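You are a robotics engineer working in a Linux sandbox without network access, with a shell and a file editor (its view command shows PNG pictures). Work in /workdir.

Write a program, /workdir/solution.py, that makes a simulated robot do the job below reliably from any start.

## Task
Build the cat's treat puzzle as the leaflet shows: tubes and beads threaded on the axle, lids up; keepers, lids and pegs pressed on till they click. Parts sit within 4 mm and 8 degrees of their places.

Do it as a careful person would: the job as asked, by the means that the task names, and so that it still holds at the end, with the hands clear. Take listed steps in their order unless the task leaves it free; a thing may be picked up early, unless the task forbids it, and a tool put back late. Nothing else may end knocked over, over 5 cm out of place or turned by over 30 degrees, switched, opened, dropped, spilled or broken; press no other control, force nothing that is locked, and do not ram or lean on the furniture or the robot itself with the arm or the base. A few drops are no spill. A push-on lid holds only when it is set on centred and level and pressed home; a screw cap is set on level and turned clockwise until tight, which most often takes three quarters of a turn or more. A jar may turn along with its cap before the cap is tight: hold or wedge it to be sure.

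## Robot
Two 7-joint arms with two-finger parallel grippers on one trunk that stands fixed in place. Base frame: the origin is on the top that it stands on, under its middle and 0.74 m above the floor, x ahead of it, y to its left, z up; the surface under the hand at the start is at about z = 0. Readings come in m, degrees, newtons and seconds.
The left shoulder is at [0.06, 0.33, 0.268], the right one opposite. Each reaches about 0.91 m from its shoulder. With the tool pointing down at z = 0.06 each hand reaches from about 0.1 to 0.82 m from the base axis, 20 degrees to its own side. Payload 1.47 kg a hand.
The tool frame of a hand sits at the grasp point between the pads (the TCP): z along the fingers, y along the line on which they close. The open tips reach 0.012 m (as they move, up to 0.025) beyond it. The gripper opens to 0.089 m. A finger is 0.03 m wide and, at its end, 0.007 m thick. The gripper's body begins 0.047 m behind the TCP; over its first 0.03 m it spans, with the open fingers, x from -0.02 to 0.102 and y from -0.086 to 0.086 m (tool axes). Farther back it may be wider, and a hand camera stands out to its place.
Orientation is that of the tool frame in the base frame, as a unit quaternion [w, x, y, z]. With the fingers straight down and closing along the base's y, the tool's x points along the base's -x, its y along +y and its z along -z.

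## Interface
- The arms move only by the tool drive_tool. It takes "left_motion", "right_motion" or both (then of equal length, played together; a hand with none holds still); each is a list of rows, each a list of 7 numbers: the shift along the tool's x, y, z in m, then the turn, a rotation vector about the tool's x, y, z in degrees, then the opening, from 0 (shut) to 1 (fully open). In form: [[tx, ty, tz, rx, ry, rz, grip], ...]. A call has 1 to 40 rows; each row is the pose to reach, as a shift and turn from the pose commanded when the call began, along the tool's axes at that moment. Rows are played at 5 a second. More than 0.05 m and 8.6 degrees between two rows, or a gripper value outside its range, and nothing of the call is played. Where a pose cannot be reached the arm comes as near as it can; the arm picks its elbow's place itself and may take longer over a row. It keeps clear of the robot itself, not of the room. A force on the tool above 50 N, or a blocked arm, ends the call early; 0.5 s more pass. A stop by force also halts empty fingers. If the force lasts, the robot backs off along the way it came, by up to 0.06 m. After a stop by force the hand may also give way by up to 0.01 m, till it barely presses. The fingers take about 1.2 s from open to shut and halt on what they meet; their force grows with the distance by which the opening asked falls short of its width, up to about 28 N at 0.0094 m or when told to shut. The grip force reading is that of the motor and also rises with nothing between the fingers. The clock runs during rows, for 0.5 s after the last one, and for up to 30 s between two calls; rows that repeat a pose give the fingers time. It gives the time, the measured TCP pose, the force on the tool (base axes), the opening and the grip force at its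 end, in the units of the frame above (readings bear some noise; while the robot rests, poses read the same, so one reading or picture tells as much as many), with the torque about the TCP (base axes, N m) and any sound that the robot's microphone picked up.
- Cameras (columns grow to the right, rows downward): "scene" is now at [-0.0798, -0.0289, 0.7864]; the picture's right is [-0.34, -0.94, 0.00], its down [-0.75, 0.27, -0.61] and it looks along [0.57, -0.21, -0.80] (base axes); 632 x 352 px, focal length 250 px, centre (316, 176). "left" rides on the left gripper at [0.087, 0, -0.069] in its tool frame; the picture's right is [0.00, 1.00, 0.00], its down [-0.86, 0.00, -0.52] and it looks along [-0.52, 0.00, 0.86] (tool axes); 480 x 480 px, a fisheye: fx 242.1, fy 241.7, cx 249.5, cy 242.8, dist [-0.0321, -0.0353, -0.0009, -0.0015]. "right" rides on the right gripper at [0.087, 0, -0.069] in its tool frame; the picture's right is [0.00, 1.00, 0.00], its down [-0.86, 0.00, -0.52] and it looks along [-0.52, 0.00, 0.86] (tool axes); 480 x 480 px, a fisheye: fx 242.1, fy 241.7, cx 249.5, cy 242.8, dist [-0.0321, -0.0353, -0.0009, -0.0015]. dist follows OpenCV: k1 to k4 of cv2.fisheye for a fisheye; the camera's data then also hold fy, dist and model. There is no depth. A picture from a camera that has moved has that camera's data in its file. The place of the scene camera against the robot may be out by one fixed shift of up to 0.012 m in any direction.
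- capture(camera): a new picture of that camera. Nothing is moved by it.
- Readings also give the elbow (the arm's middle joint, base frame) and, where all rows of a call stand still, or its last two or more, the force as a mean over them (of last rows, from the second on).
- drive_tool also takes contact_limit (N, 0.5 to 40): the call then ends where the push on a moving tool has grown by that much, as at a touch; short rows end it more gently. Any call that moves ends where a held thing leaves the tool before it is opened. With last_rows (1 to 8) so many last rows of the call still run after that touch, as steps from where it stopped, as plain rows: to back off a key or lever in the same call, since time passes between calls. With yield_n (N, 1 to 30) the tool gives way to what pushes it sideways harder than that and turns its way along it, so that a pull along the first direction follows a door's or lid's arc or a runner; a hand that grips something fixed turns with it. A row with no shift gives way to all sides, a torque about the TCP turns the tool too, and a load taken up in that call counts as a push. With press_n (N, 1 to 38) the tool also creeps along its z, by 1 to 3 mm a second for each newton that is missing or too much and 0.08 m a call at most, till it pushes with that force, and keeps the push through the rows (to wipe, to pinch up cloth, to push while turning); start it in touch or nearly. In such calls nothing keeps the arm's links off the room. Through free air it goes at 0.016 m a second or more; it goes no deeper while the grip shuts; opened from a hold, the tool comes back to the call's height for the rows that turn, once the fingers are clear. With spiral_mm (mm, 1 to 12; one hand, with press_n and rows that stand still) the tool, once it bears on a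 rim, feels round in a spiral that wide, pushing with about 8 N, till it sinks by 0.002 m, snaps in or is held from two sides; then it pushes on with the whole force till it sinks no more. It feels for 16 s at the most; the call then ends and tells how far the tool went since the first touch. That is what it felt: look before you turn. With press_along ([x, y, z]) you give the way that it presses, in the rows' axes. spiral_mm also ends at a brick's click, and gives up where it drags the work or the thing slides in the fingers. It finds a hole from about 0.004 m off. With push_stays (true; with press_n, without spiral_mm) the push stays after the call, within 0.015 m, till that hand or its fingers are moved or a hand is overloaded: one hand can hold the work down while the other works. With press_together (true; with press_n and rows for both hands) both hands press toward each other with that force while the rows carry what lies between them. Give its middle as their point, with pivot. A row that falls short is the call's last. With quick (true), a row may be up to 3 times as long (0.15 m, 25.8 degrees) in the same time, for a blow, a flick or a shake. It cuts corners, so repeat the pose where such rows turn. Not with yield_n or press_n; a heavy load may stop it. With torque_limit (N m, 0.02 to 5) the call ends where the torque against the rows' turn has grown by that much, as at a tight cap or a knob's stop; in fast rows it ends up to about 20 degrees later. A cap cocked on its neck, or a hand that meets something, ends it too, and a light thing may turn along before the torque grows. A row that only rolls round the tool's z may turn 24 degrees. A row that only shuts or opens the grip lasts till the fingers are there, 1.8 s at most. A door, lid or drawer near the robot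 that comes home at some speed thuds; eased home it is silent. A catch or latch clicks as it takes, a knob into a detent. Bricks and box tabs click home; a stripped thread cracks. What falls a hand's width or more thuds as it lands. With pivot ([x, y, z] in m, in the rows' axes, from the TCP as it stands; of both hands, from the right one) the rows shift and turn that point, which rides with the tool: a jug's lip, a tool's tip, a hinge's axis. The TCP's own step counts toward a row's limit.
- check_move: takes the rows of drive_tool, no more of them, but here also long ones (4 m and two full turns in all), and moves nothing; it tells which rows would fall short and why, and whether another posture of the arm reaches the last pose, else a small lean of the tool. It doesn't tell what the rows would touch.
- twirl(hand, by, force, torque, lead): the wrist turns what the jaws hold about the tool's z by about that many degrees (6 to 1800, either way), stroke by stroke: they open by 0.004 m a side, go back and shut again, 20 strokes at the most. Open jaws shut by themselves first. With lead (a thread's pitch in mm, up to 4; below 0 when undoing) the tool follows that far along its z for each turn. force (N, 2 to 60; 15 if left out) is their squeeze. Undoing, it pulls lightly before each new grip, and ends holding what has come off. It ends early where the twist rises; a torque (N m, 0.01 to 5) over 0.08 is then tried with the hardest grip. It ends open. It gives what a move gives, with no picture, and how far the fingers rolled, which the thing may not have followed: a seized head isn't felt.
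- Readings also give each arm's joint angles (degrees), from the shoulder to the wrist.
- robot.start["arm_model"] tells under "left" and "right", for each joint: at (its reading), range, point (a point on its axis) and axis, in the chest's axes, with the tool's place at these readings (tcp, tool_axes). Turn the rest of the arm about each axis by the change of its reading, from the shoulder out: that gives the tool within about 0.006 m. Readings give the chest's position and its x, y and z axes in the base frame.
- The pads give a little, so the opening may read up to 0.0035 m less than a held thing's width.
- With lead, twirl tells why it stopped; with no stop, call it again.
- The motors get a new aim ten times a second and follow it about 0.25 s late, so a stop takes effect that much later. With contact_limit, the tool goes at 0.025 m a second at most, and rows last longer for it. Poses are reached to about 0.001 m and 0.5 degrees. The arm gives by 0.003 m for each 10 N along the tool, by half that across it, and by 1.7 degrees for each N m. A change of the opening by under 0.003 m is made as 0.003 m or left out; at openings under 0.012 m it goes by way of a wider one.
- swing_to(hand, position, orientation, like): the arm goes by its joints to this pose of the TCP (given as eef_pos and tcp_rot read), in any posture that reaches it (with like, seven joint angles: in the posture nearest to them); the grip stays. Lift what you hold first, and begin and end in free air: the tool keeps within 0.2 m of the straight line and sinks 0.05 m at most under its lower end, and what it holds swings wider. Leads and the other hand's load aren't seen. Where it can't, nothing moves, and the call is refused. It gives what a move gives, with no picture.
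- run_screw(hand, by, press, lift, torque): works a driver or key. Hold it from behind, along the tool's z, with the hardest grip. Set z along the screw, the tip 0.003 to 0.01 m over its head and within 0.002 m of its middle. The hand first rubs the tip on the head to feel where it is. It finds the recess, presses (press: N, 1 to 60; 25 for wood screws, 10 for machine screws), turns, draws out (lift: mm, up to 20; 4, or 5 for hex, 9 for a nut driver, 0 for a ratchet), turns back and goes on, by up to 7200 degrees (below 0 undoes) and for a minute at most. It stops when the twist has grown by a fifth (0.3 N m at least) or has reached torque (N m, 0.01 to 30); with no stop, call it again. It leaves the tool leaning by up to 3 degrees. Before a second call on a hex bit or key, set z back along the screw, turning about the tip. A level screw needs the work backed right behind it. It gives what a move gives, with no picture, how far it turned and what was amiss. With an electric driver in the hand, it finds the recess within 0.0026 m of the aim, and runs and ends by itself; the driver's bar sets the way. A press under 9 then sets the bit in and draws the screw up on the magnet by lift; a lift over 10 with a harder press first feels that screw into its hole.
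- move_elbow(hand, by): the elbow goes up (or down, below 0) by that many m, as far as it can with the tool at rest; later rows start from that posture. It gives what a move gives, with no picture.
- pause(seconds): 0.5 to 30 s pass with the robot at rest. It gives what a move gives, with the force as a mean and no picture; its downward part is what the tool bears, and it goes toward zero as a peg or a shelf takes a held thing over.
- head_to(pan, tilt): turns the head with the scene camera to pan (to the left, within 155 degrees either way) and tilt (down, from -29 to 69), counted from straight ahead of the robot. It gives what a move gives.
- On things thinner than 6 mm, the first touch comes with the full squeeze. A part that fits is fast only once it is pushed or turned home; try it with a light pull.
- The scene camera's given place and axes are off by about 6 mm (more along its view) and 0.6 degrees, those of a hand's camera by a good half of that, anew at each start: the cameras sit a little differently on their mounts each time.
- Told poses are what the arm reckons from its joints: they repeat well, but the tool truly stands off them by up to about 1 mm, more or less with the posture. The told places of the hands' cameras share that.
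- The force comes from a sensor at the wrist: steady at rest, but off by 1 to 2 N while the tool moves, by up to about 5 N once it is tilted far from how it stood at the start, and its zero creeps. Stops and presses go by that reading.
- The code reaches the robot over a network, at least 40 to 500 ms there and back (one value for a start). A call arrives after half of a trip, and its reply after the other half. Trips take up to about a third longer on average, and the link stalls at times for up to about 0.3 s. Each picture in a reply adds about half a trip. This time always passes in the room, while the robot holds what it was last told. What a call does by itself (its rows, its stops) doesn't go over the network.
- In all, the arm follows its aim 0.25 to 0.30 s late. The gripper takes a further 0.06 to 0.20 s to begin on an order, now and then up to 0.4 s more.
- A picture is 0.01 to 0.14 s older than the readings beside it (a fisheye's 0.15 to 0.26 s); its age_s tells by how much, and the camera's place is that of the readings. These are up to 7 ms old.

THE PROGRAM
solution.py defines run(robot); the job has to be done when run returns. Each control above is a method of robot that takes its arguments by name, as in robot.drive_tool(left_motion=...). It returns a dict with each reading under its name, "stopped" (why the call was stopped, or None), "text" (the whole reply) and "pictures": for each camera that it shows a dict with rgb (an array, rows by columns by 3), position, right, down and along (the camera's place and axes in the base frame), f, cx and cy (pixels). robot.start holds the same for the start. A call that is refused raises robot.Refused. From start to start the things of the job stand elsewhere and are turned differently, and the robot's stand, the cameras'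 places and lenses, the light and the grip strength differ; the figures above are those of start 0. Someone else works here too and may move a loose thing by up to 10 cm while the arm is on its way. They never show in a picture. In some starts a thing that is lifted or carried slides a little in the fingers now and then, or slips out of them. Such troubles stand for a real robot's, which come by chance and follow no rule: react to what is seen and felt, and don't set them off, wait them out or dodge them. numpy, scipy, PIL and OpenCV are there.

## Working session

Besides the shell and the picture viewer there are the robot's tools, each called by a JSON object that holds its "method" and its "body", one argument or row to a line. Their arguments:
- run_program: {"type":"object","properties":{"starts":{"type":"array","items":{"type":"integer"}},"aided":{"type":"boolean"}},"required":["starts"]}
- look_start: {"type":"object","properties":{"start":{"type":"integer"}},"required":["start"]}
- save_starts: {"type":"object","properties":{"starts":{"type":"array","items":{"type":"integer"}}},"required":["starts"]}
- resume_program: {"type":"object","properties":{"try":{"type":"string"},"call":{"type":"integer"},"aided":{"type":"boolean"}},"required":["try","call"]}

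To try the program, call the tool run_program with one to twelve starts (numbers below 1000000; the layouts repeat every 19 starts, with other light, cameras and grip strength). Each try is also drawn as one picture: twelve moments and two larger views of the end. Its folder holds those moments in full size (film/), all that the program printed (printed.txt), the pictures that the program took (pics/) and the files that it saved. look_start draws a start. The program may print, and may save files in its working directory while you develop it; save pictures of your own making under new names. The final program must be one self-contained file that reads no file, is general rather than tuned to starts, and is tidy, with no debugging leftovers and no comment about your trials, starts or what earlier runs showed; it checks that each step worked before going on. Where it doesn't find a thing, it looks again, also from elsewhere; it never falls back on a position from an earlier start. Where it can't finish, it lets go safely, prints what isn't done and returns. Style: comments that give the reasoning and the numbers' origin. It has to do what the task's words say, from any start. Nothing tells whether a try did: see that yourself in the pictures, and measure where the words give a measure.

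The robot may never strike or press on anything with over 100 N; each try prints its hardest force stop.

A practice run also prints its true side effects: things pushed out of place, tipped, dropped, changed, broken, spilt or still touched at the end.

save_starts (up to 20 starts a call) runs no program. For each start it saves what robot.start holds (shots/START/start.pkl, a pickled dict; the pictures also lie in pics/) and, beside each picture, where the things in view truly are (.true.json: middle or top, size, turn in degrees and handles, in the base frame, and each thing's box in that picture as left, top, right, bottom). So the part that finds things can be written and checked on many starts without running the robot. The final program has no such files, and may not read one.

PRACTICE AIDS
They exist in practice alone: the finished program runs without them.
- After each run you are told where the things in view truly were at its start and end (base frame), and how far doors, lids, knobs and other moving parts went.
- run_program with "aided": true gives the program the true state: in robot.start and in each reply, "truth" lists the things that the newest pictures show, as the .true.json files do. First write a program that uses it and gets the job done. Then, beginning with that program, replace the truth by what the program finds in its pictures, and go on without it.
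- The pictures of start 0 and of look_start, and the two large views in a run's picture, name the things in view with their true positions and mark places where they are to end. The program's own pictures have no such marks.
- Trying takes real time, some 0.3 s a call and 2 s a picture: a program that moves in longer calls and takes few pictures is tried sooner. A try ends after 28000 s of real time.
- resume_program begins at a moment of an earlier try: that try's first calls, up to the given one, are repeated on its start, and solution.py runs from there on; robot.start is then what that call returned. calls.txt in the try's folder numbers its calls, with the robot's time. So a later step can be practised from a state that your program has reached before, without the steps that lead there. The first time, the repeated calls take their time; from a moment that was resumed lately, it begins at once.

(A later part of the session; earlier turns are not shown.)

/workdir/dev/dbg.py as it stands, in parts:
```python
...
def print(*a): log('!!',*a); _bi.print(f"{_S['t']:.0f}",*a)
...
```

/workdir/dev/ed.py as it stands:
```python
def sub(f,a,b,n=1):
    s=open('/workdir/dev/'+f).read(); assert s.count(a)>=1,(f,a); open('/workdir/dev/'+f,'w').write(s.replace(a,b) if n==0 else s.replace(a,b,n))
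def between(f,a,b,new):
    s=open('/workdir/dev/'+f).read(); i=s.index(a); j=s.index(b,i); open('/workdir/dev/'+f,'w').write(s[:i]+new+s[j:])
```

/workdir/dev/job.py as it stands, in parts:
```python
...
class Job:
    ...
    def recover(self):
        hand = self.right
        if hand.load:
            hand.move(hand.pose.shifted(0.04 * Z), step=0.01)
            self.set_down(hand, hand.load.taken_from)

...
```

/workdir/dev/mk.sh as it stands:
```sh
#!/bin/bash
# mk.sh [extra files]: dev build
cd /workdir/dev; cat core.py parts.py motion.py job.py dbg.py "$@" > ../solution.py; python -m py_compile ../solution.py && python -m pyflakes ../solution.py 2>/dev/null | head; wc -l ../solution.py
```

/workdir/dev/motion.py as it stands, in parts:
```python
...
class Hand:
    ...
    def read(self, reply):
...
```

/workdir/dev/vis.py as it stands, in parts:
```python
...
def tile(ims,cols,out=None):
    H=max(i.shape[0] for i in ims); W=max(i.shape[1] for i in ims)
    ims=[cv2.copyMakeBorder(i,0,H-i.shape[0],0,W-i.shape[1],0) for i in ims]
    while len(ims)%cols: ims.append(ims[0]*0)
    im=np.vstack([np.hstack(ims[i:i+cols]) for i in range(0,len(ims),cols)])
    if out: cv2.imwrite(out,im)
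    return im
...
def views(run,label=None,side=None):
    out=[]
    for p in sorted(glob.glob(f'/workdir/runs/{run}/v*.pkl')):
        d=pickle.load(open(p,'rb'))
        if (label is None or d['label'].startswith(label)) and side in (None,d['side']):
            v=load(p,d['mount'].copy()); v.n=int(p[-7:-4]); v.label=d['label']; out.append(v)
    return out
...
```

```bash
cd /workdir/dev; cat > t35.py <<'E'
exec(open('vis.py').read())
V=views('017_start9'); ims=[]
for v in V[-3:]: ims.append(cv2.resize(v.rgb[:,:,::-1].astype(np.uint8),None,fx=1.5,fy=1.5,interpolation=cv2.INTER_CUBIC))
v=views('015_start9','carry_over<hang')[0]
ims.append(cv2.resize(v.rgb[180:420,10:250,::-1].astype(np.uint8),None,fx=3,fy=3,interpolation=cv2.INTER_CUBIC))
tile(ims,2,'/workdir/v/a.png')
E
python t35.py
```

```text
(no output)
```

View /workdir/v/a.png

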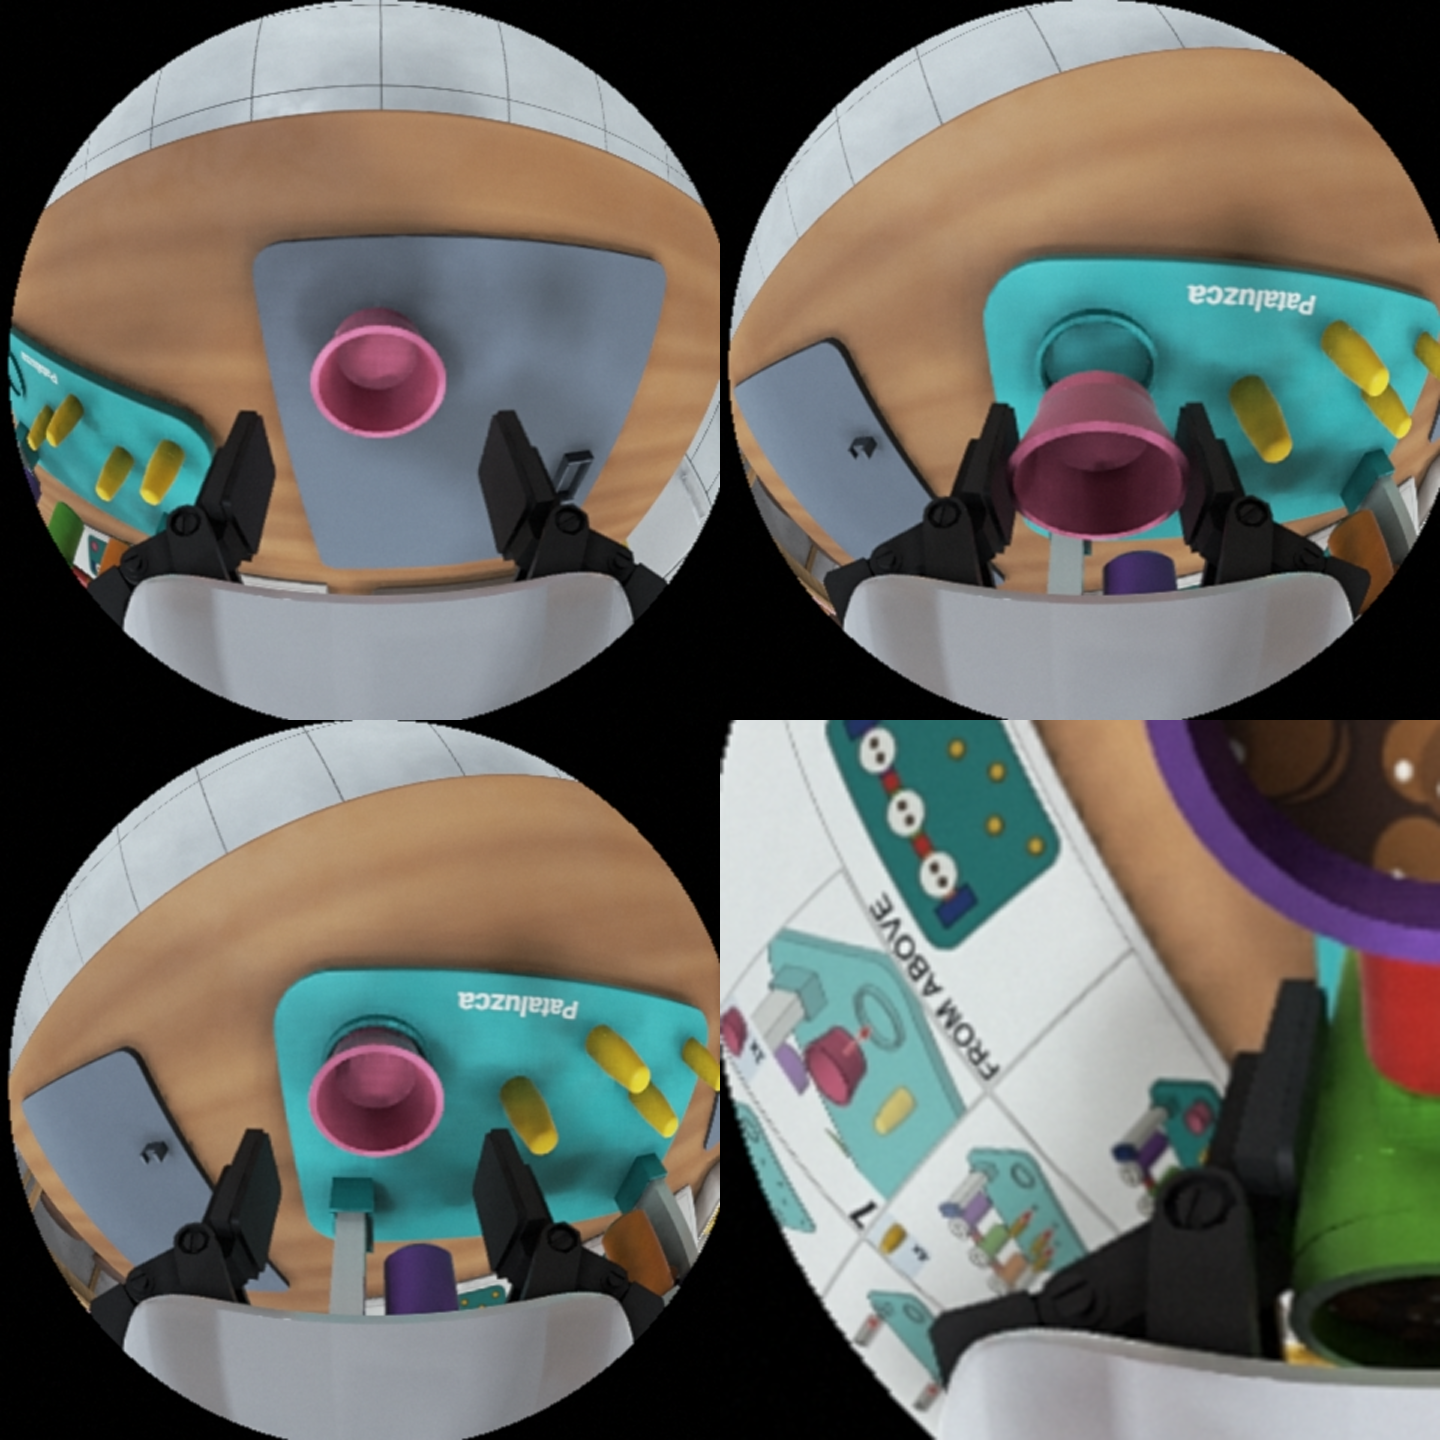

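```bash
cd /workdir/dev; cat > x.py <<'E'
from ed import *
between('job.py','        for _ in range(4):\n            try:','        raise Unfinished','''        for again in range(5):
            try:
                if again:
                    self.recover()
                return step(*args)
            except Mishap as mishap:
                print(f"{step.__name__}: {mishap}")
''')
E
python x.py; ./mk.sh
```

```text
1453 ../solution.py
```

{"method": "run_program", "body": {
  "starts": [10,11,12,13,16,17,19,20,21,22,23,25],
  "aided": true
}}

```text
start 10: the program ran to its end; ended at 1137 s after 666 calls; force stops 1, the hardest at 53 N; side effects: none; picture: runs/018_start10/film.png
truly, at the start (base frame, m): cat puzzle base middle [0.519, -0.192, 0.021], turned 99.0 degrees; upright middle [0.445, -0.637, 0.072], turned 88.0 degrees; upright middle [0.525, -0.641, 0.072], turned -92.0 degrees; axle middle [0.56, 0.031, 0.023], turned -1.0 degrees; orange treat tube middle [0.561, 0.111, 0.052], turned 89.0 degrees; green treat tube middle [0.461, 0.112, 0.052], turned 89.0 degrees; purple treat tube middle [0.661, 0.109, 0.052], turned 89.0 degrees; spacer bead middle [0.634, -0.655, 0.018], turned 88.0 degrees; spacer bead middle [0.637, -0.595, 0.018], turned 88.0 degrees; paw cup middle [0.64, -0.505, 0.025], turned 88.0 degrees; axle keeper middle [0.448, -0.568, 0.016], turned 88.0 degrees; axle keeper middle [0.528, -0.571, 0.016], turned 88.0 degrees; tube lid middle [0.662, 0.199, 0.015], turned 89.0 degrees; tube lid middle [0.562, 0.201, 0.015], turned 89.0 degrees; tube lid middle [0.462, 0.202, 0.015], turned 89.0 degrees; maze peg middle [0.44, -0.512, 0.03], turned 88.0 degrees
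truly, at the end (base frame, m): cat puzzle base middle [0.519, -0.192, 0.021], turned 99.0 degrees; upright middle [0.488, -0.313, 0.079], turned 99.0 degrees; upright middle [0.453, -0.086, 0.079], turned -81.0 degrees; orange treat tube middle [0.482, -0.274, 0.104], turned 99.0 degrees; green treat tube middle [0.471, -0.198, 0.104], turned 99.0 degrees; purple treat tube middle [0.459, -0.122, 0.104], turned 99.0 degrees; spacer bead middle [0.476, -0.236, 0.124], turned 9.0 degrees; spacer bead middle [0.465, -0.161, 0.124], turned 9.0 degrees; paw cup middle [0.555, -0.085, 0.032], turned 96.0 degrees; axle keeper middle [0.453, -0.086, 0.144], turned 99.0 degrees; axle keeper middle [0.488, -0.313, 0.144], turned 99.0 degrees; tube lid middle [0.459, -0.122, 0.148], turned 99.0 degrees; tube lid middle [0.471, -0.198, 0.148], turned 98.0 degrees; tube lid middle [0.482, -0.274, 0.148], turned 99.0 degrees; maze peg middle [0.566, -0.258, 0.037], turned 95.0 degrees; maze peg middle [0.59, -0.205, 0.037], turned 97.0 degrees
1137 end 666 calls 83 pics

start 11: the program ran to its end; ended at 91 s after 57 calls; force stops 0; side effects: none; picture: runs/018_start11/film.png
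truly, at the start (base frame, m): cat puzzle base middle [0.562, -0.209, 0.021], turned 75.0 degrees; upright middle [0.445, -0.635, 0.072], turned 90.0 degrees; upright middle [0.525, -0.635, 0.072], turned -90.0 degrees; axle middle [0.555, 0.037, 0.023], turned -3.0 degrees; orange treat tube middle [0.559, 0.117, 0.052], turned 87.0 degrees; green treat tube middle [0.459, 0.122, 0.052], turned 87.0 degrees; purple treat tube middle [0.659, 0.112, 0.052], turned 87.0 degrees; spacer bead middle [0.635, -0.645, 0.018], turned 90.0 degrees; spacer bead middle [0.635, -0.585, 0.018], turned 90.0 degrees; paw cup middle [0.635, -0.495, 0.025], turned 90.0 degrees; axle keeper middle [0.445, -0.565, 0.016], turned 90.0 degrees; axle keeper middle [0.525, -0.565, 0.016], turned 90.0 degrees; tube lid middle [0.664, 0.202, 0.015], turned 87.0 degrees; tube lid middle [0.564, 0.207, 0.015], turned 87.0 degrees; tube lid middle [0.464, 0.212, 0.015], turned 87.0 degrees; maze peg middle [0.435, -0.51, 0.03], turned 90.0 degrees
truly, at the end (base frame, m): cat puzzle base middle [0.562, -0.209, 0.021], turned 75.0 degrees; upright middle [0.445, -0.635, 0.072], turned 90.0 degrees; upright middle [0.525, -0.635, 0.072], turned -90.0 degrees; axle middle [0.555, 0.037, 0.023], turned -3.0 degrees; orange treat tube middle [0.559, 0.117, 0.052], turned 87.0 degrees; green treat tube middle [0.459, 0.122, 0.052], turned 87.0 degrees; purple treat tube middle [0.659, 0.112, 0.052], turned 87.0 degrees; spacer bead middle [0.635, -0.645, 0.018], turned 90.0 degrees; spacer bead middle [0.635, -0.585, 0.018], turned 90.0 degrees; paw cup middle [0.635, -0.495, 0.025], turned 90.0 degrees; axle keeper middle [0.445, -0.565, 0.016], turned 90.0 degrees; axle keeper middle [0.525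, -0.565, 0.016], turned 90.0 degrees; tube lid middle [0.664, 0.202, 0.015], turned 87.0 degrees; tube lid middle [0.564, 0.207, 0.015], turned 87.0 degrees; tube lid middle [0.464, 0.212, 0.015], turned 87.0 degrees; maze peg middle [0.435, -0.51, 0.03], turned 90.0 degrees
70 calibrate: the base is not to be seen
73 calibrate: the base is not to be seen
77 calibrate: the base is not to be seen
81 calibrate: the base is not to be seen
84 calibrate: the base is not to be seen
84 Not done: calibrate
91 end 57 calls 15 pics

start 12: the program ran to its end; ended at 1347 s after 758 calls; force stops 0; side effects: none; picture: runs/018_start12/film.png
truly, at the start (base frame, m): cat puzzle base middle [0.514, -0.214, 0.021], turned 113.0 degrees; upright middle [0.445, -0.635, 0.072], turned 90.0 degrees; upright middle [0.525, -0.635, 0.072], turned -90.0 degrees; axle middle [0.547, 0.025, 0.023], turned 2.0 degrees; orange treat tube middle [0.543, 0.105, 0.052], turned 92.0 degrees; green treat tube middle [0.443, 0.101, 0.052], turned 92.0 degrees; purple treat tube middle [0.643, 0.11, 0.052], turned 92.0 degrees; spacer bead middle [0.635, -0.645, 0.018], turned 90.0 degrees; spacer bead middle [0.635, -0.585, 0.018], turned 90.0 degrees; paw cup middle [0.635, -0.495, 0.025], turned 90.0 degrees; axle keeper middle [0.445, -0.565, 0.016], turned 90.0 degrees; axle keeper middle [0.525, -0.565, 0.016], turned 90.0 degrees; tube lid middle [0.639, 0.199, 0.015], turned 92.0 degrees; tube lid middle [0.539, 0.195, 0.015], turned 92.0 degrees; tube lid middle [0.439, 0.191, 0.015], turned 92.0 degrees; maze peg middle [0.435, -0.51, 0.03], turned 90.0 degrees
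truly, at the end (base frame, m): cat puzzle base middle [0.513, -0.215, 0.021], turned 113.0 degrees; upright middle [0.512, -0.34, 0.079], turned 113.0 degrees; upright middle [0.421, -0.128, 0.079], turned -67.0 degrees; orange treat tube middle [0.497, -0.303, 0.104], turned 113.0 degrees; green treat tube middle [0.467, -0.234, 0.104], turned 113.0 degrees; purple treat tube middle [0.437, -0.164, 0.104], turned 113.0 degrees; spacer bead middle [0.452, -0.2, 0.124], turned 23.0 degrees; paw cup middle [0.52, -0.102, 0.032], turned 113.0 degrees; axle keeper middle [0.512, -0.34, 0.144], turned 114.0 degrees; axle keeper middle [0.421, -0.128, 0.144], turned 114.0 degrees; tube lid middle [0.437, -0.164, 0.148], turned 113.0 degrees; tube lid middle [0.467, -0.234, 0.148], turned 114.0 degrees; tube lid middle [0.497, -0.303, 0.148], turned 114.0 degrees; maze peg middle [0.574, -0.267, 0.037], turned 113.0 degrees; maze peg middle [0.585, -0.21, 0.037], turned 103.0 degrees; maze peg middle [0.622, -0.298, 0.037], turned 113.0 degrees
218 fit_upright: the upright doesn't go in
1347 end 758 calls 93 pics

start 13: the program ran to its end; ended at 1124 s after 694 calls; force stops 0; side effects: none; picture: runs/018_start13/film.png
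truly, at the start (base frame, m): cat puzzle base middle [0.558, -0.203, 0.021], turned 89.0 degrees; upright middle [0.445, -0.635, 0.072], turned 90.0 degrees; upright middle [0.525, -0.635, 0.072], turned -90.0 degrees; axle middle [0.541, 0.021, 0.023], turned 1.0 degrees; orange treat tube middle [0.541, 0.101, 0.052], turned 91.0 degrees; green treat tube middle [0.441, 0.1, 0.052], turned 91.0 degrees; purple treat tube middle [0.641, 0.102, 0.052], turned 91.0 degrees; spacer bead middle [0.635, -0.645, 0.018], turned 90.0 degrees; spacer bead middle [0.635, -0.585, 0.018], turned 90.0 degrees; paw cup middle [0.635, -0.495, 0.025], turned 90.0 degrees; axle keeper middle [0.445, -0.565, 0.016], turned 90.0 degrees; axle keeper middle [0.525, -0.565, 0.016], turned 90.0 degrees; tube lid middle [0.64, 0.192, 0.015], turned 91.0 degrees; tube lid middle [0.54, 0.191, 0.015], turned 91.0 degrees; tube lid middle [0.44, 0.19, 0.015], turned 91.0 degrees; maze peg middle [0.435, -0.51, 0.03], turned 90.0 degrees
truly, at the end (base frame, m): cat puzzle base middle [0.558, -0.203, 0.021], turned 89.0 degrees; upright middle [0.506, -0.316, 0.079], turned 89.0 degrees; upright middle [0.51, -0.086, 0.079], turned -91.0 degrees; orange treat tube middle [0.507, -0.276, 0.104], turned 89.0 degrees; green treat tube middle [0.508, -0.201, 0.104], turned 89.0 degrees; purple treat tube middle [0.509, -0.125, 0.104], turned 89.0 degrees; paw cup middle [0.612, -0.103, 0.032], turned 89.0 degrees; axle keeper middle [0.506, -0.316, 0.144], turned 89.0 degrees; axle keeper middle [0.51, -0.086, 0.144], turned 89.0 degrees; tube lid middle [0.509, -0.125, 0.148], turned 87.0 degrees; tube lid middle [0.508, -0.201, 0.148], turned 89.0 degrees; tube lid middle [0.507, -0.276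, 0.148], turned 89.0 degrees; maze peg middle [0.592, -0.275, 0.037], turned 88.0 degrees; maze peg middle [0.625, -0.228, 0.037], turned 89.0 degrees; maze peg middle [0.623, -0.324, 0.037], turned 88.0 degrees; maze peg middle [0.594, -0.179, 0.037], turned 88.0 degrees
108 calibrate: the views of the base don't agree
1124 end 694 calls 91 pics

start 16: the program ran to its end; ended at 435 s after 289 calls; force stops 0; side effects: cz axle is still touched; picture: runs/018_start16/film.png
truly, at the start (base frame, m): cat puzzle base middle [0.522, -0.225, 0.021], turned 89.0 degrees; upright middle [0.445, -0.635, 0.072], turned 90.0 degrees; upright middle [0.525, -0.635, 0.072], turned -90.0 degrees; axle middle [0.583, 0.045, 0.023], turned 2.0 degrees; orange treat tube middle [0.58, 0.125, 0.052], turned 92.0 degrees; green treat tube middle [0.48, 0.121, 0.052], turned 92.0 degrees; purple treat tube middle [0.68, 0.128, 0.052], turned 92.0 degrees; spacer bead middle [0.635, -0.645, 0.018], turned 90.0 degrees; spacer bead middle [0.635, -0.585, 0.018], turned 90.0 degrees; paw cup middle [0.635, -0.495, 0.025], turned 90.0 degrees; axle keeper middle [0.445, -0.565, 0.016], turned 90.0 degrees; axle keeper middle [0.525, -0.565, 0.016], turned 90.0 degrees; tube lid middle [0.677, 0.218, 0.015], turned 92.0 degrees; tube lid middle [0.577, 0.215, 0.015], turned 92.0 degrees; tube lid middle [0.477, 0.211, 0.015], turned 92.0 degrees; maze peg middle [0.435, -0.51, 0.03], turned 90.0 degrees
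truly, at the end (base frame, m): cat puzzle base middle [0.522, -0.225, 0.021], turned 89.0 degrees; upright middle [0.47, -0.339, 0.079], turned 89.0 degrees; upright middle [0.473, -0.109, 0.079], turned -91.0 degrees; axle middle [0.32, 0.307, 0.065], turned -80.0 degrees; orange treat tube middle [0.58, 0.125, 0.052], turned 92.0 degrees; green treat tube middle [0.48, 0.121, 0.052], turned 92.0 degrees; purple treat tube middle [0.348, 0.142, 0.044], turned 102.0 degrees; spacer bead middle [0.635, -0.645, 0.018], turned 90.0 degrees; spacer bead middle [0.635, -0.585, 0.018], turned 90.0 degrees; paw cup middle [0.635, -0.495, 0.025], turned 90.0 degrees; axle keeper middle [0.445, -0.565, 0.016], turned 90.0 degrees; axle keeper middle [0.525, -0.565, 0.016], turned 90.0 degrees; tube lid middle [0.677, 0.218, 0.015], turned 92.0 degrees; tube lid middle [0.577, 0.215, 0.015], turned 92.0 degrees; tube lid middle [0.477, 0.211, 0.015], turned 92.0 degrees; maze peg middle [0.435, -0.51, 0.03], turned 90.0 degrees
305 thread_tube: not found: purple tube
336 thread_tube: not found: purple tube
367 thread_tube: not found: purple tube
398 thread_tube: not found: purple tube
430 thread_tube: not found: purple tube
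430 Not done: thread_tube
435 end 289 calls 74 pics

start 17: the program ran to its end; ended at 1235 s after 769 calls; force stops 0; side effects: none; picture: runs/018_start17/film.png
truly, at the start (base frame, m): cat puzzle base middle [0.563, -0.22, 0.021], turned 69.0 degrees; upright middle [0.445, -0.635, 0.072], turned 90.0 degrees; upright middle [0.525, -0.635, 0.072], turned -90.0 degrees; axle middle [0.574, 0.04, 0.023], turned -2.0 degrees; orange treat tube middle [0.576, 0.12, 0.052], turned 88.0 degrees; green treat tube middle [0.476, 0.122, 0.052], turned 88.0 degrees; purple treat tube middle [0.676, 0.117, 0.052], turned 88.0 degrees; spacer bead middle [0.635, -0.645, 0.018], turned 90.0 degrees; spacer bead middle [0.635, -0.585, 0.018], turned 90.0 degrees; paw cup middle [0.635, -0.495, 0.025], turned 90.0 degrees; axle keeper middle [0.445, -0.565, 0.016], turned 90.0 degrees; axle keeper middle [0.525, -0.565, 0.016], turned 90.0 degrees; tube lid middle [0.679, 0.207, 0.015], turned 88.0 degrees; tube lid middle [0.579, 0.21, 0.015], turned 88.0 degrees; tube lid middle [0.479, 0.212, 0.015], turned 88.0 degrees; maze peg middle [0.435, -0.51, 0.03], turned 90.0 degrees
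truly, at the end (base frame, m): cat puzzle base middle [0.575, -0.226, 0.021], turned 72.0 degrees; upright middle [0.492, -0.32, 0.079], turned 72.0 degrees; upright middle [0.564, -0.101, 0.079], turned -108.0 degrees; orange treat tube middle [0.505, -0.282, 0.104], turned 72.0 degrees; green treat tube middle [0.529, -0.21, 0.104], turned 72.0 degrees; purple treat tube middle [0.553, -0.138, 0.104], turned 72.0 degrees; spacer bead middle [0.54, -0.174, 0.124], turned -18.0 degrees; spacer bead middle [0.517, -0.246, 0.124], turned -18.0 degrees; paw cup middle [0.656, -0.147, 0.032], turned 71.0 degrees; axle keeper middle [0.492, -0.32, 0.144], turned 72.0 degrees; axle keeper middle [0.564, -0.101, 0.144], turned 71.0 degrees; tube lid middle [0.553, -0.138, 0.148], turned 72.0 degrees; tube lid middle [0.529, -0.21, 0.148], turned 72.0 degrees; tube lid middle [0.505, -0.282, 0.148], turned 70.0 degrees; maze peg middle [0.601, -0.361, 0.038], turned 27.0 degrees; maze peg middle [0.587, -0.306, 0.037], turned 71.0 degrees
972 fit_peg: the peg didn't click
1043 fit_peg: the peg didn't click
1235 end 769 calls 88 pics

start 19: the program ran to its end; ended at 1205 s after 680 calls; force stops 0; side effects: none; picture: runs/018_start19/film.png
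truly, at the start (base frame, m): cat puzzle base middle [0.542, -0.225, 0.021], turned 108.0 degrees; upright middle [0.454, -0.643, 0.072], turned 94.0 degrees; upright middle [0.534, -0.638, 0.072], turned -86.0 degrees; axle middle [0.548, 0.026, 0.023], turned 5.0 degrees; orange treat tube middle [0.541, 0.106, 0.052], turned 95.0 degrees; green treat tube middle [0.442, 0.097, 0.052], turned 95.0 degrees; purple treat tube middle [0.641, 0.115, 0.052], turned 95.0 degrees; spacer bead middle [0.644, -0.64, 0.018], turned 94.0 degrees; spacer bead middle [0.64, -0.581, 0.018], turned 94.0 degrees; paw cup middle [0.635, -0.491, 0.025], turned 94.0 degrees; axle keeper middle [0.45, -0.573, 0.016], turned 94.0 degrees; axle keeper middle [0.529, -0.568, 0.016], turned 94.0 degrees; tube lid middle [0.633, 0.204, 0.015], turned 95.0 degrees; tube lid middle [0.534, 0.196, 0.015], turned 95.0 degrees; tube lid middle [0.434, 0.187, 0.015], turned 95.0 degrees; maze peg middle [0.436, -0.519, 0.03], turned 94.0 degrees
truly, at the end (base frame, m): cat puzzle base middle [0.542, -0.225, 0.021], turned 108.0 degrees; upright middle [0.531, -0.349, 0.079], turned 108.0 degrees; upright middle [0.459, -0.131, 0.079], turned -72.0 degrees; orange treat tube middle [0.519, -0.311, 0.104], turned 108.0 degrees; green treat tube middle [0.496, -0.239, 0.104], turned 108.0 degrees; purple treat tube middle [0.471, -0.167, 0.104], turned 108.0 degrees; spacer bead middle [0.484, -0.203, 0.124], turned 18.0 degrees; spacer bead middle [0.507, -0.275, 0.124], turned 18.0 degrees; paw cup middle [0.634, -0.491, 0.025], turned 94.0 degrees; axle keeper middle [0.459, -0.131, 0.144], turned 108.0 degrees; axle keeper middle [0.531, -0.349, 0.144], turned 108.0 degrees; tube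 lid middle [0.473, -0.167, 0.155], turned -72.0 degrees; tube lid middle [0.496, -0.239, 0.148], turned 108.0 degrees; tube lid middle [0.519, -0.311, 0.148], turned 110.0 degrees; maze peg middle [0.436, -0.518, 0.03], turned 94.0 degrees; maze peg middle [0.452, -0.465, 0.03], turned 94.0 degrees
174 fit_upright: the upright slipped out of the fingers
932 fit_lid: the lid slipped out of the fingers
997 fit_lid: the lid doesn't go in
1065 fit_lid: the lid doesn't go in
1131 fit_lid: the lid doesn't go in
1199 fit_lid: the lid didn't click
1199 Not done: fit_lid
1205 end 680 calls 83 pics

start 20: the program ran to its end; ended at 740 s after 409 calls; force stops 0; side effects: cz axle is still touched; picture: runs/018_start20/film.png
truly, at the start (base frame, m): cat puzzle base middle [0.516, -0.246, 0.021], turned 105.0 degrees; upright middle [0.445, -0.635, 0.072], turned 90.0 degrees; upright middle [0.525, -0.635, 0.072], turned -90.0 degrees; axle middle [0.575, 0.022, 0.023], turned -3.0 degrees; orange treat tube middle [0.579, 0.102, 0.052], turned 87.0 degrees; green treat tube middle [0.479, 0.107, 0.052], turned 87.0 degrees; purple treat tube middle [0.679, 0.098, 0.052], turned 87.0 degrees; spacer bead middle [0.635, -0.645, 0.018], turned 90.0 degrees; spacer bead middle [0.635, -0.585, 0.018], turned 90.0 degrees; paw cup middle [0.635, -0.495, 0.025], turned 90.0 degrees; axle keeper middle [0.445, -0.565, 0.016], turned 90.0 degrees; axle keeper middle [0.525, -0.565, 0.016], turned 90.0 degrees; tube lid middle [0.683, 0.187, 0.015], turned 87.0 degrees; tube lid middle [0.583, 0.192, 0.015], turned 87.0 degrees; tube lid middle [0.483, 0.197, 0.015], turned 87.0 degrees; maze peg middle [0.435, -0.51, 0.03], turned 90.0 degrees
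truly, at the end (base frame, m): cat puzzle base middle [0.516, -0.246, 0.021], turned 105.0 degrees; upright middle [0.498, -0.37, 0.079], turned 105.0 degrees; upright middle [0.438, -0.147, 0.079], turned -75.0 degrees; axle middle [0.32, 0.305, 0.064], turned -80.0 degrees; orange treat tube middle [0.579, 0.102, 0.052], turned 87.0 degrees; green treat tube middle [0.479, 0.107, 0.052], turned 87.0 degrees; purple treat tube middle [0.328, 0.265, 0.044], turned 99.0 degrees; spacer bead middle [0.596, -0.654, 0.017], turned 106.0 degrees; spacer bead middle [0.635, -0.585, 0.018], turned 90.0 degrees; paw cup middle [0.635, -0.495, 0.025], turned 90.0 degrees; axle keeper middle [0.445, -0.565, 0.016], turned 90.0 degrees; axle keeper middle [0.525, -0.565, 0.016], turned 90.0 degrees; tube lid middle [0.683, 0.187, 0.015], turned 87.0 degrees; tube lid middle [0.583, 0.192, 0.015], turned 87.0 degrees; tube lid middle [0.483, 0.197, 0.015], turned 87.0 degrees; maze peg middle [0.435, -0.51, 0.03], turned 90.0 degrees
389 thread_bead: the bead slipped out of the fingers
480 thread_bead: the bead is not where it seemed to be
569 thread_bead: the bead is not where it seemed to be
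653 thread_bead: the bead is not where it seemed to be
735 thread_bead: the bead is not where it seemed to be
735 Not done: thread_bead
740 end 409 calls 96 pics

start 21: the program ran to its end; ended at 464 s after 285 calls; force stops 0; side effects: cz axle is still touched; picture: runs/018_start21/film.png
truly, at the start (base frame, m): cat puzzle base middle [0.5, -0.199, 0.021], turned 105.0 degrees; upright middle [0.45, -0.628, 0.072], turned 96.0 degrees; upright middle [0.529, -0.62, 0.072], turned -84.0 degrees; axle middle [0.564, 0.044, 0.023], turned 9.0 degrees; orange treat tube middle [0.552, 0.124, 0.052], turned 99.0 degrees; green treat tube middle [0.453, 0.109, 0.052], turned 99.0 degrees; purple treat tube middle [0.651, 0.139, 0.052], turned 99.0 degrees; spacer bead middle [0.64, -0.619, 0.018], turned 96.0 degrees; spacer bead middle [0.634, -0.559, 0.018], turned 96.0 degrees; paw cup middle [0.624, -0.47, 0.025], turned 96.0 degrees; axle keeper middle [0.442, -0.559, 0.016], turned 96.0 degrees; axle keeper middle [0.522, -0.551, 0.016], turned 96.0 degrees; tube lid middle [0.637, 0.228, 0.015], turned 99.0 degrees; tube lid middle [0.538, 0.213, 0.015], turned 99.0 degrees; tube lid middle [0.44, 0.198, 0.015], turned 99.0 degrees; maze peg middle [0.427, -0.505, 0.03], turned 96.0 degrees
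truly, at the end (base frame, m): cat puzzle base middle [0.5, -0.199, 0.021], turned 105.0 degrees; upright middle [0.481, -0.323, 0.079], turned 105.0 degrees; upright middle [0.423, -0.1, 0.079], turned -75.0 degrees; axle middle [0.294, 0.307, 0.064], turned -80.0 degrees; orange treat tube middle [0.552, 0.124, 0.052], turned 99.0 degrees; green treat tube middle [0.453, 0.109, 0.052], turned 99.0 degrees; purple treat tube middle [0.334, 0.143, 0.044], turned 101.0 degrees; spacer bead middle [0.639, -0.619, 0.018], turned 96.0 degrees; spacer bead middle [0.633, -0.559, 0.018], turned 96.0 degrees; paw cup middle [0.624, -0.469, 0.025], turned 96.0 degrees; axle keeper middle [0.442, -0.558, 0.016], turned 96.0 degrees; axle keeper middle [0.522, -0.55, 0.016], turned 96.0 degrees; tube lid middle [0.637, 0.228, 0.015], turned 99.0 degrees; tube lid middle [0.538, 0.213, 0.015], turned 99.0 degrees; tube lid middle [0.44, 0.198, 0.015], turned 99.0 degrees; maze peg middle [0.427, -0.505, 0.03], turned 96.0 degrees
320 thread_tube: not found: purple tube
355 thread_tube: not found: purple tube
390 thread_tube: not found: purple tube
424 thread_tube: not found: purple tube
458 thread_tube: not found: purple tube
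458 Not done: thread_tube
464 end 285 calls 73 pics

start 22: the program ran to its end; ended at 446 s after 290 calls; force stops 0; side effects: cz axle is still touched; picture: runs/018_start22/film.png
truly, at the start (base frame, m): cat puzzle base middle [0.531, -0.243, 0.021], turned 92.0 degrees; upright middle [0.445, -0.635, 0.072], turned 90.0 degrees; upright middle [0.525, -0.635, 0.072], turned -90.0 degrees; axle middle [0.567, 0.022, 0.023], turned -3.0 degrees; orange treat tube middle [0.57, 0.102, 0.052], turned 87.0 degrees; green treat tube middle [0.47, 0.106, 0.052], turned 87.0 degrees; purple treat tube middle [0.67, 0.098, 0.052], turned 87.0 degrees; spacer bead middle [0.635, -0.645, 0.018], turned 90.0 degrees; spacer bead middle [0.635, -0.585, 0.018], turned 90.0 degrees; paw cup middle [0.635, -0.495, 0.025], turned 90.0 degrees; axle keeper middle [0.445, -0.565, 0.016], turned 90.0 degrees; axle keeper middle [0.525, -0.565, 0.016], turned 90.0 degrees; tube lid middle [0.674, 0.187, 0.015], turned 87.0 degrees; tube lid middle [0.574, 0.192, 0.015], turned 87.0 degrees; tube lid middle [0.474, 0.196, 0.015], turned 87.0 degrees; maze peg middle [0.435, -0.51, 0.03], turned 90.0 degrees
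truly, at the end (base frame, m): cat puzzle base middle [0.53, -0.243, 0.021], turned 92.0 degrees; upright middle [0.484, -0.36, 0.079], turned 92.0 degrees; upright middle [0.477, -0.13, 0.079], turned -88.0 degrees; axle middle [0.32, 0.305, 0.065], turned -80.0 degrees; orange treat tube middle [0.57, 0.102, 0.052], turned 87.0 degrees; green treat tube middle [0.47, 0.106, 0.052], turned 87.0 degrees; purple treat tube middle [0.349, 0.139, 0.044], turned 101.0 degrees; spacer bead middle [0.635, -0.645, 0.018], turned 90.0 degrees; spacer bead middle [0.635, -0.585, 0.018], turned 90.0 degrees; paw cup middle [0.635, -0.495, 0.025], turned 90.0 degrees; axle keeper middle [0.445, -0.565, 0.016], turned 90.0 degrees; axle keeper middle [0.525, -0.565, 0.016], turned 90.0 degrees; tube lid middle [0.674, 0.187, 0.015], turned 87.0 degrees; tube lid middle [0.574, 0.192, 0.015], turned 87.0 degrees; tube lid middle [0.474, 0.196, 0.015], turned 87.0 degrees; maze peg middle [0.435, -0.51, 0.03], turned 90.0 degrees
305 thread_tube: not found: purple tube
339 thread_tube: not found: purple tube
373 thread_tube: not found: purple tube
407 thread_tube: not found: purple tube
440 thread_tube: not found: purple tube
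440 Not done: thread_tube
446 end 290 calls 73 pics

start 23: the program ran to its end; ended at 1098 s after 682 calls; force stops 0; side effects: none; picture: runs/018_start23/film.png
truly, at the start (base frame, m): cat puzzle base middle [0.554, -0.227, 0.021], turned 76.0 degrees; upright middle [0.445, -0.634, 0.072], turned 88.0 degrees; upright middle [0.525, -0.636, 0.072], turned -92.0 degrees; axle middle [0.568, 0.029, 0.023], turned 3.0 degrees; orange treat tube middle [0.564, 0.109, 0.052], turned 93.0 degrees; green treat tube middle [0.464, 0.103, 0.052], turned 93.0 degrees; purple treat tube middle [0.664, 0.114, 0.052], turned 93.0 degrees; spacer bead middle [0.634, -0.649, 0.018], turned 88.0 degrees; spacer bead middle [0.636, -0.589, 0.018], turned 88.0 degrees; paw cup middle [0.638, -0.499, 0.025], turned 88.0 degrees; axle keeper middle [0.447, -0.564, 0.016], turned 88.0 degrees; axle keeper middle [0.527, -0.566, 0.016], turned 88.0 degrees; tube lid middle [0.659, 0.204, 0.015], turned 93.0 degrees; tube lid middle [0.559, 0.199, 0.015], turned 93.0 degrees; tube lid middle [0.459, 0.193, 0.015], turned 93.0 degrees; maze peg middle [0.438, -0.509, 0.03], turned 88.0 degrees
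truly, at the end (base frame, m): cat puzzle base middle [0.554, -0.227, 0.021], turned 76.0 degrees; upright middle [0.478, -0.327, 0.079], turned 76.0 degrees; upright middle [0.533, -0.103, 0.079], turned -104.0 degrees; orange treat tube middle [0.488, -0.288, 0.104], turned 76.0 degrees; green treat tube middle [0.506, -0.215, 0.104], turned 76.0 degrees; purple treat tube middle [0.524, -0.141, 0.104], turned 76.0 degrees; spacer bead middle [0.515, -0.178, 0.124], turned -14.0 degrees; spacer bead middle [0.497, -0.252, 0.124], turned -14.0 degrees; paw cup middle [0.627, -0.142, 0.032], turned 75.0 degrees; axle keeper middle [0.533, -0.103, 0.144], turned 76.0 degrees; axle keeper middle [0.478, -0.327, 0.144], turned 76.0 degrees; tube lid middle [0.524, -0.141, 0.148], turned 76.0 degrees; tube lid middle [0.506, -0.215, 0.148], turned 76.0 degrees; tube lid middle [0.488, -0.288, 0.148], turned 75.0 degrees; maze peg middle [0.572, -0.305, 0.037], turned 74.0 degrees; maze peg middle [0.614, -0.266, 0.037], turned 75.0 degrees
1098 end 682 calls 86 pics

start 25: the program ran to its end; ended at 286 s after 143 calls; force stops 0; side effects: none; picture: runs/018_start25/film.png
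truly, at the start (base frame, m): cat puzzle base middle [0.495, -0.232, 0.021], turned 86.0 degrees; upright middle [0.455, -0.633, 0.072], turned 93.0 degrees; upright middle [0.534, -0.629, 0.072], turned -87.0 degrees; axle middle [0.549, 0.039, 0.023], turned 3.0 degrees; orange treat tube middle [0.545, 0.119, 0.052], turned 93.0 degrees; green treat tube middle [0.445, 0.114, 0.052], turned 93.0 degrees; purple treat tube middle [0.645, 0.124, 0.052], turned 93.0 degrees; spacer bead middle [0.645, -0.634, 0.018], turned 93.0 degrees; spacer bead middle [0.642, -0.574, 0.018], turned 93.0 degrees; paw cup middle [0.637, -0.484, 0.025], turned 93.0 degrees; axle keeper middle [0.451, -0.563, 0.016], turned 93.0 degrees; axle keeper middle [0.531, -0.559, 0.016], turned 93.0 degrees; tube lid middle [0.64, 0.214, 0.015], turned 93.0 degrees; tube lid middle [0.54, 0.209, 0.015], turned 93.0 degrees; tube lid middle [0.44, 0.203, 0.015], turned 93.0 degrees; maze peg middle [0.438, -0.509, 0.03], turned 93.0 degrees
truly, at the end (base frame, m): cat puzzle base middle [0.495, -0.232, 0.021], turned 86.0 degrees; upright middle [0.437, -0.343, 0.079], turned 86.0 degrees; upright middle [0.453, -0.113, 0.079], turned -94.0 degrees; axle middle [0.546, 0.039, 0.023], turned 3.0 degrees; orange treat tube middle [0.545, 0.119, 0.052], turned 93.0 degrees; green treat tube middle [0.445, 0.114, 0.052], turned 93.0 degrees; purple treat tube middle [0.322, 0.14, 0.044], turned 102.0 degrees; spacer bead middle [0.644, -0.634, 0.018], turned 93.0 degrees; spacer bead middle [0.641, -0.574, 0.018], turned 93.0 degrees; paw cup middle [0.637, -0.484, 0.025], turned 93.0 degrees; axle keeper middle [0.451, -0.563, 0.016], turned 93.0 degrees; axle keeper middle [0.531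, -0.559, 0.016], turned 93.0 degrees; tube lid middle [0.64, 0.214, 0.015], turned 93.0 degrees; tube lid middle [0.54, 0.209, 0.015], turned 93.0 degrees; tube lid middle [0.44, 0.203, 0.015], turned 93.0 degrees; maze peg middle [0.438, -0.509, 0.03], turned 93.0 degrees
268 present_axle: the axle slipped out of the fingers
277 present_axle: the axle is out of reach
277 present_axle: the axle is out of reach
277 present_axle: the axle is out of reach
277 present_axle: the axle is out of reach
277 Not done: present_axle
286 end 143 calls 31 pics
```

```bash
cd /workdir/runs; for s in 19 20 25; do echo == $s; grep -v "steer\|find " 018_start$s/log.txt | grep -B7 -A9 "slipped" | cut -c1-170 | head -42; done
```

```text
== 19
   162 c91     fit check upright d [-0.5  0.3  0. ] [0. 0. 0.] m 0.90 vs truth [ 0.7  0.8  0.  -0.5]
   162 c91  pocket 1 3.499714522134323
   166 c94   pic 23 r approach<fit_upright
   166 c94     fit check upright d [ 0.8 -0.2  0. ] [0.  0.  0.3] m 0.97 vs truth [ 1.5  0.6  0.  -0.2]
   171 c96     touch close_on<fit_upright short -0.2 [ 455.4 -641.8  107.8] F [ 0.1 -0.1  0.1]
   172 c97     grip 0.000 w 0.016 F [ 0.1 -0.3  0. ] J [  6  22 -47 118  21  49 -57]
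   174 c98    STOP stopped in row 5 (right hand): the held thing left the tool; the comma None drive<head_for<travel<carry_over<fit_upright
   174 c98 !! fit_upright: the upright slipped out of the fingers
   178 c101   pic 24 r overlook<survey<fit_upright
   182 c104   pic 25 r overlook<survey<fit_upright
   188 c107    move_elbow right 0.05787294580234659 [ 13. -14. -61. 139.  24.  30. -70.]
   189 c109   pic 26 r pocket_side<fit_upright
   189 c109     fit check upright d [-0.2 -0.   0. ] [0. 0. 0.] m 0.85 vs truth [ 0.9  0.5  0.  -0.5]
   189 c109  pocket 1 3.4553252028226265
   194 c112   pic 27 r approach<fit_upright
   194 c112     fit check upright d [0.4 0.3 0. ] [ 0.   0.  -0.1] m 0.98 vs truth [ 1.4  0.8  0.  -0.6]
   198 c114     touch close_on<fit_upright short -0.4 [ 453.8 -642.1  107.6] F [ 0.  -0.3  0. ]
--
   908 c519     grip 0.064 w 0.0644 F [0.3 0.3 0.4] J [ 26 -10  -1 170   0  20 125]
   916 c522    move_elbow left 0.041308581812991685 [ 14. -17. -36. 119. -11.  76. -18.]
   924 c526   pic 73 r approach<take<fit_lid
   924 c526     fit check lid d [-0.9  0.3  0. ] [0.  0.  1.7] m 0.82 vs truth [-0.8  0.1 -0.5  1.7]
   927 c528     touch close_on<take<fit_lid short -0.1 [298.7 217.   24.6] F [ 0.4  0.1 -0.1]
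   930 c529     grip 0.000 w 0.0452 F [ 0.4  0.  -0.1] J [ 46  42  24  96 -22  47 -22]
   932 c530    STOP stopped in row 11 (right hand): the held thing left the tool; the comm thud drive<head_for<travel<carry_over<click_home<fit_lid
   932 c530 !! fit_lid: the lid slipped out of the fingers
   936 c533   pic 74 r overlook<survey<approach<take<fit_lid
   936 c533       truth tube lid [0.326, 0.136, 0.007] yaw -88.0 tilt 180
   940 c536   pic 75 r overlook<survey<approach<take<fit_lid
   948 c540   pic 76 r approach<take<fit_lid
   948 c540     fit check lid d [-0.5 -0.4  0. ] [ 0.   0.  -0.4] m 0.67 vs truth [-1.1 -0.2 -0.5  0.4]
   952 c542     touch close_on<take<fit_lid short 0.1 [324.7 135.4  24.8] F [ 0.5 -0.2 -0.2]
   954 c543     grip 0.000 w 0.0452 F [ 0.4  0.  -0.3] J [ 34  33  28 112 -23  40 -17]
   960 c546   pic 77 r carry_over<click_home<fit_lid
   960 c546       truth tube lid [0.47, -0.167, 0.185] yaw -72.0 tilt 180
== 20
   369 c195     fit sight purple tube d [-0.7 -0.4  0. ] [ 0.   0.  -0.5] m 0.79 vs truth [-0.9  0.5 -0.  -0.5]
   369 c195     fit sight_axle axle d [ 0.4 -0.1 -0.2] [0.1 0.  0.2] m 1.00 true z [0.059, 0.07] vs truth [-0.3  0.2 -0.1  0.2] tip [340.5 189.5  64.8]
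   378 c199   pic 38 r approach<take<thread_bead
   378 c199     fit check bead d [-0.6  0.1  0. ] [0. 0. 0.] m 1.00 vs truth [-0.1  0.1 -0.5  0. ]
   383 c201     touch close_on<take<thread_b short -0.6 [ 627.4 -644.9   37.2] F [ 0.4  0.7 -0.2]
   385 c202     grip 0.000 w 0.0187 F [0.3 0.8 0.1] J [  -5   42  -31  106  108   37 -117]
   389 c203    STOP stopped in row 7 (right hand): the held thing left the tool; the comma thud drive<head_for<travel<thread<thread_bead
   389 c203 !! thread_bead: the bead slipped out of the fingers
   397 c207   pic 39 r sight<sight_axle<thread_bead
   403 c211   pic 40 r sight<sight_axle<thread_bead
   403 c211     fit sight purple tube d [-0.1  0.1  0. ] [ 0.   0.  -0.9] m 0.76 vs truth [-0.1  0.6  0.  -1.4]
   403 c211     fit sight_axle axle d [-0.2  0.1 -0.4] [ 0.2  0.  -0. ] m 1.00 true z [0.059, 0.07] vs truth [-0.5  0.3  0.5  0.2] tip [340.2 189.6  63.9]
   412 c215   pic 41 r overlook<survey<approach<take<thread_bead
   412 c215       truth spacer bead [0.596, -0.654, 0.017] yaw 106.0 tilt 90
   416 c218   pic 42 r overlook<survey<approach<take<thread_bead
   420 c221   pic 43 r overlook<survey<approach<take<thread_bead
   425 c224   pic 44 r overlook<survey<approach<take<thread_bead
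== 25
   253 c126 STEP 9 present_axle
   260 c130   pic 29 l approach<take<present_axle
   260 c130       truth purple treat tube [0.322, 0.14, 0.044] yaw 102.0 tilt 0
   260 c130     rod m 1.41 true z [0.018, 0.028] vs truth [4.1 1.3 0.  0.3]
   264 c132     touch close_on<take<present_ short 0.2 [435.9  33.6  38.7] F [-0.5 -2.2 -0.2]
   266 c133     grip 0.000 w 0.0095 F [-0.7 -2.  -0.1] J [ 67  18 -28 137 -68  14 110]
   268 c134    STOP stopped in row 5 (left hand): the held thing left the tool; the comman None drive<head_for<move<present_axle
   268 c134 !! present_axle: the axle slipped out of the fingers
   273 c137   pic 30 l overlook<survey<approach<take<present_axle
   273 c137       truth axle [0.546, 0.039, 0.023] yaw 3.0 tilt 0
   277 c140   pic 31 l overlook<survey<approach<take<present_axle
   277 c140 !! present_axle: the axle is out of reach
   277 c140 !! present_axle: the axle is out of reach
   277 c140 !! present_axle: the axle is out of reach
   277 c140 !! present_axle: the axle is out of reach
   277 c140 !! Not done: present_axle
   286 c143    move_elbow left 0.027987257348102257 [ 11. -17. -34. 120. -10.  75. -19.]
```

```bash
cd /workdir/runs; echo == 11; tail -22 018_start11/log.txt | cut -c1-150 | head -8; echo == 16;  grep -A16 "STEP 10" 018_start16/log.txt | cut -c1-170; echo == 10; grep -B6 -A3 "STOP" 018_start10/log.txt | grep -B6 -A3 -v "steer\|touch\|changed by\|fit\|truth\|pic\|grip\|HEARD\|load\|STEP\|^--\|elbow" | cut -c1-170 | head -24; echo == slides; grep "slid" 018_*/log.txt | grep -v "slid \[0. 0. 0.\]" | cut -c1-170
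```

```text
== 11
    70 c43   pic 11 l overlook<calibrate
    70 c43     fit seek_base base d [1.9 3.6 0. ] [0.  0.  4.4] m 0.34 vs truth [ 4.5  2.9 -0.5  1.4]
    70 c43     fit seek_base base d [4.1 3.5 0. ] [0. 0. 3.] m 0.37 vs truth [ 42.7 -57.3  -0.5 -90. ]
    70 c43 !! calibrate: the base is not to be seen
    73 c46   pic 12 l overlook<calibrate
    73 c46     fit seek_base base d [2.4 4.7 0. ] [0.  0.  4.2] m 0.38 vs truth [ 5.   4.  -0.5  1.2]
    73 c46     fit seek_base base d [4.  3.4 0. ] [0. 0. 3.] m 0.37 vs truth [ 42.6 -57.3  -0.5 -90. ]
    73 c46 !! calibrate: the base is not to be seen
== 16
   261 c146 STEP 10 thread_tube purple tube 
   266 c150   pic 32 r sight<sight_axle<thread_tube
   266 c150       truth axle [0.32, 0.307, 0.066] yaw -80.0 tilt 0
   270 c154   pic 33 r sight<sight_axle<thread_tube
   270 c154     fit sight purple tube d [-0.7 -0.6  0. ] [0.  0.  2.2] m 0.55 vs truth [-0.5 -0.5  0.   0.2]
   270 c154     fit sight_axle axle d [0.1 0.  0.4] [-0.2 -0.   0. ] m 1.00 true z [0.06, 0.072] vs truth [-0.6  0.7 -0.1  0.1] tip [340.  192.   66.9]
   274 c158   pic 34 r approach<take<thread_tube
   274 c158     fit check purple tube d [ 0.   0.2 -0. ] [ 0.   0.  -0.8] m 0.53 vs truth [-0.4 -0.3  0.  -0.6]
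   279 c161   pic 35 r overlook<survey<approach<take<thread_tube
   282 c164   pic 36 r overlook<survey<approach<take<thread_tube
   282 c164     find purple tube 0.66  [-0.5 -0.6  0.   1. ] 0.65  [-0.5 -0.6  0.   1.3]
   286 c167   pic 37 r overlook<survey<approach<take<thread_tube
   289 c170   pic 38 r overlook<survey<approach<take<thread_tube
   289 c170     find purple tube
   294 c174   pic 39 r overlook<survey<approach<take<thread_tube
   297 c177   pic 40 r overlook<survey<approach<take<thread_tube
   297 c177     find purple tube 0.56  [-0.6 -0.2  0.   1.1]
== 10
== slides
018_start19/log.txt:  1161 c654     load lid slid [-0.2  0.1 -9.8] refit [0.  0.  0.3] m 0.54 vs truth [-0.1  1.4 -9.4  0.3]
```

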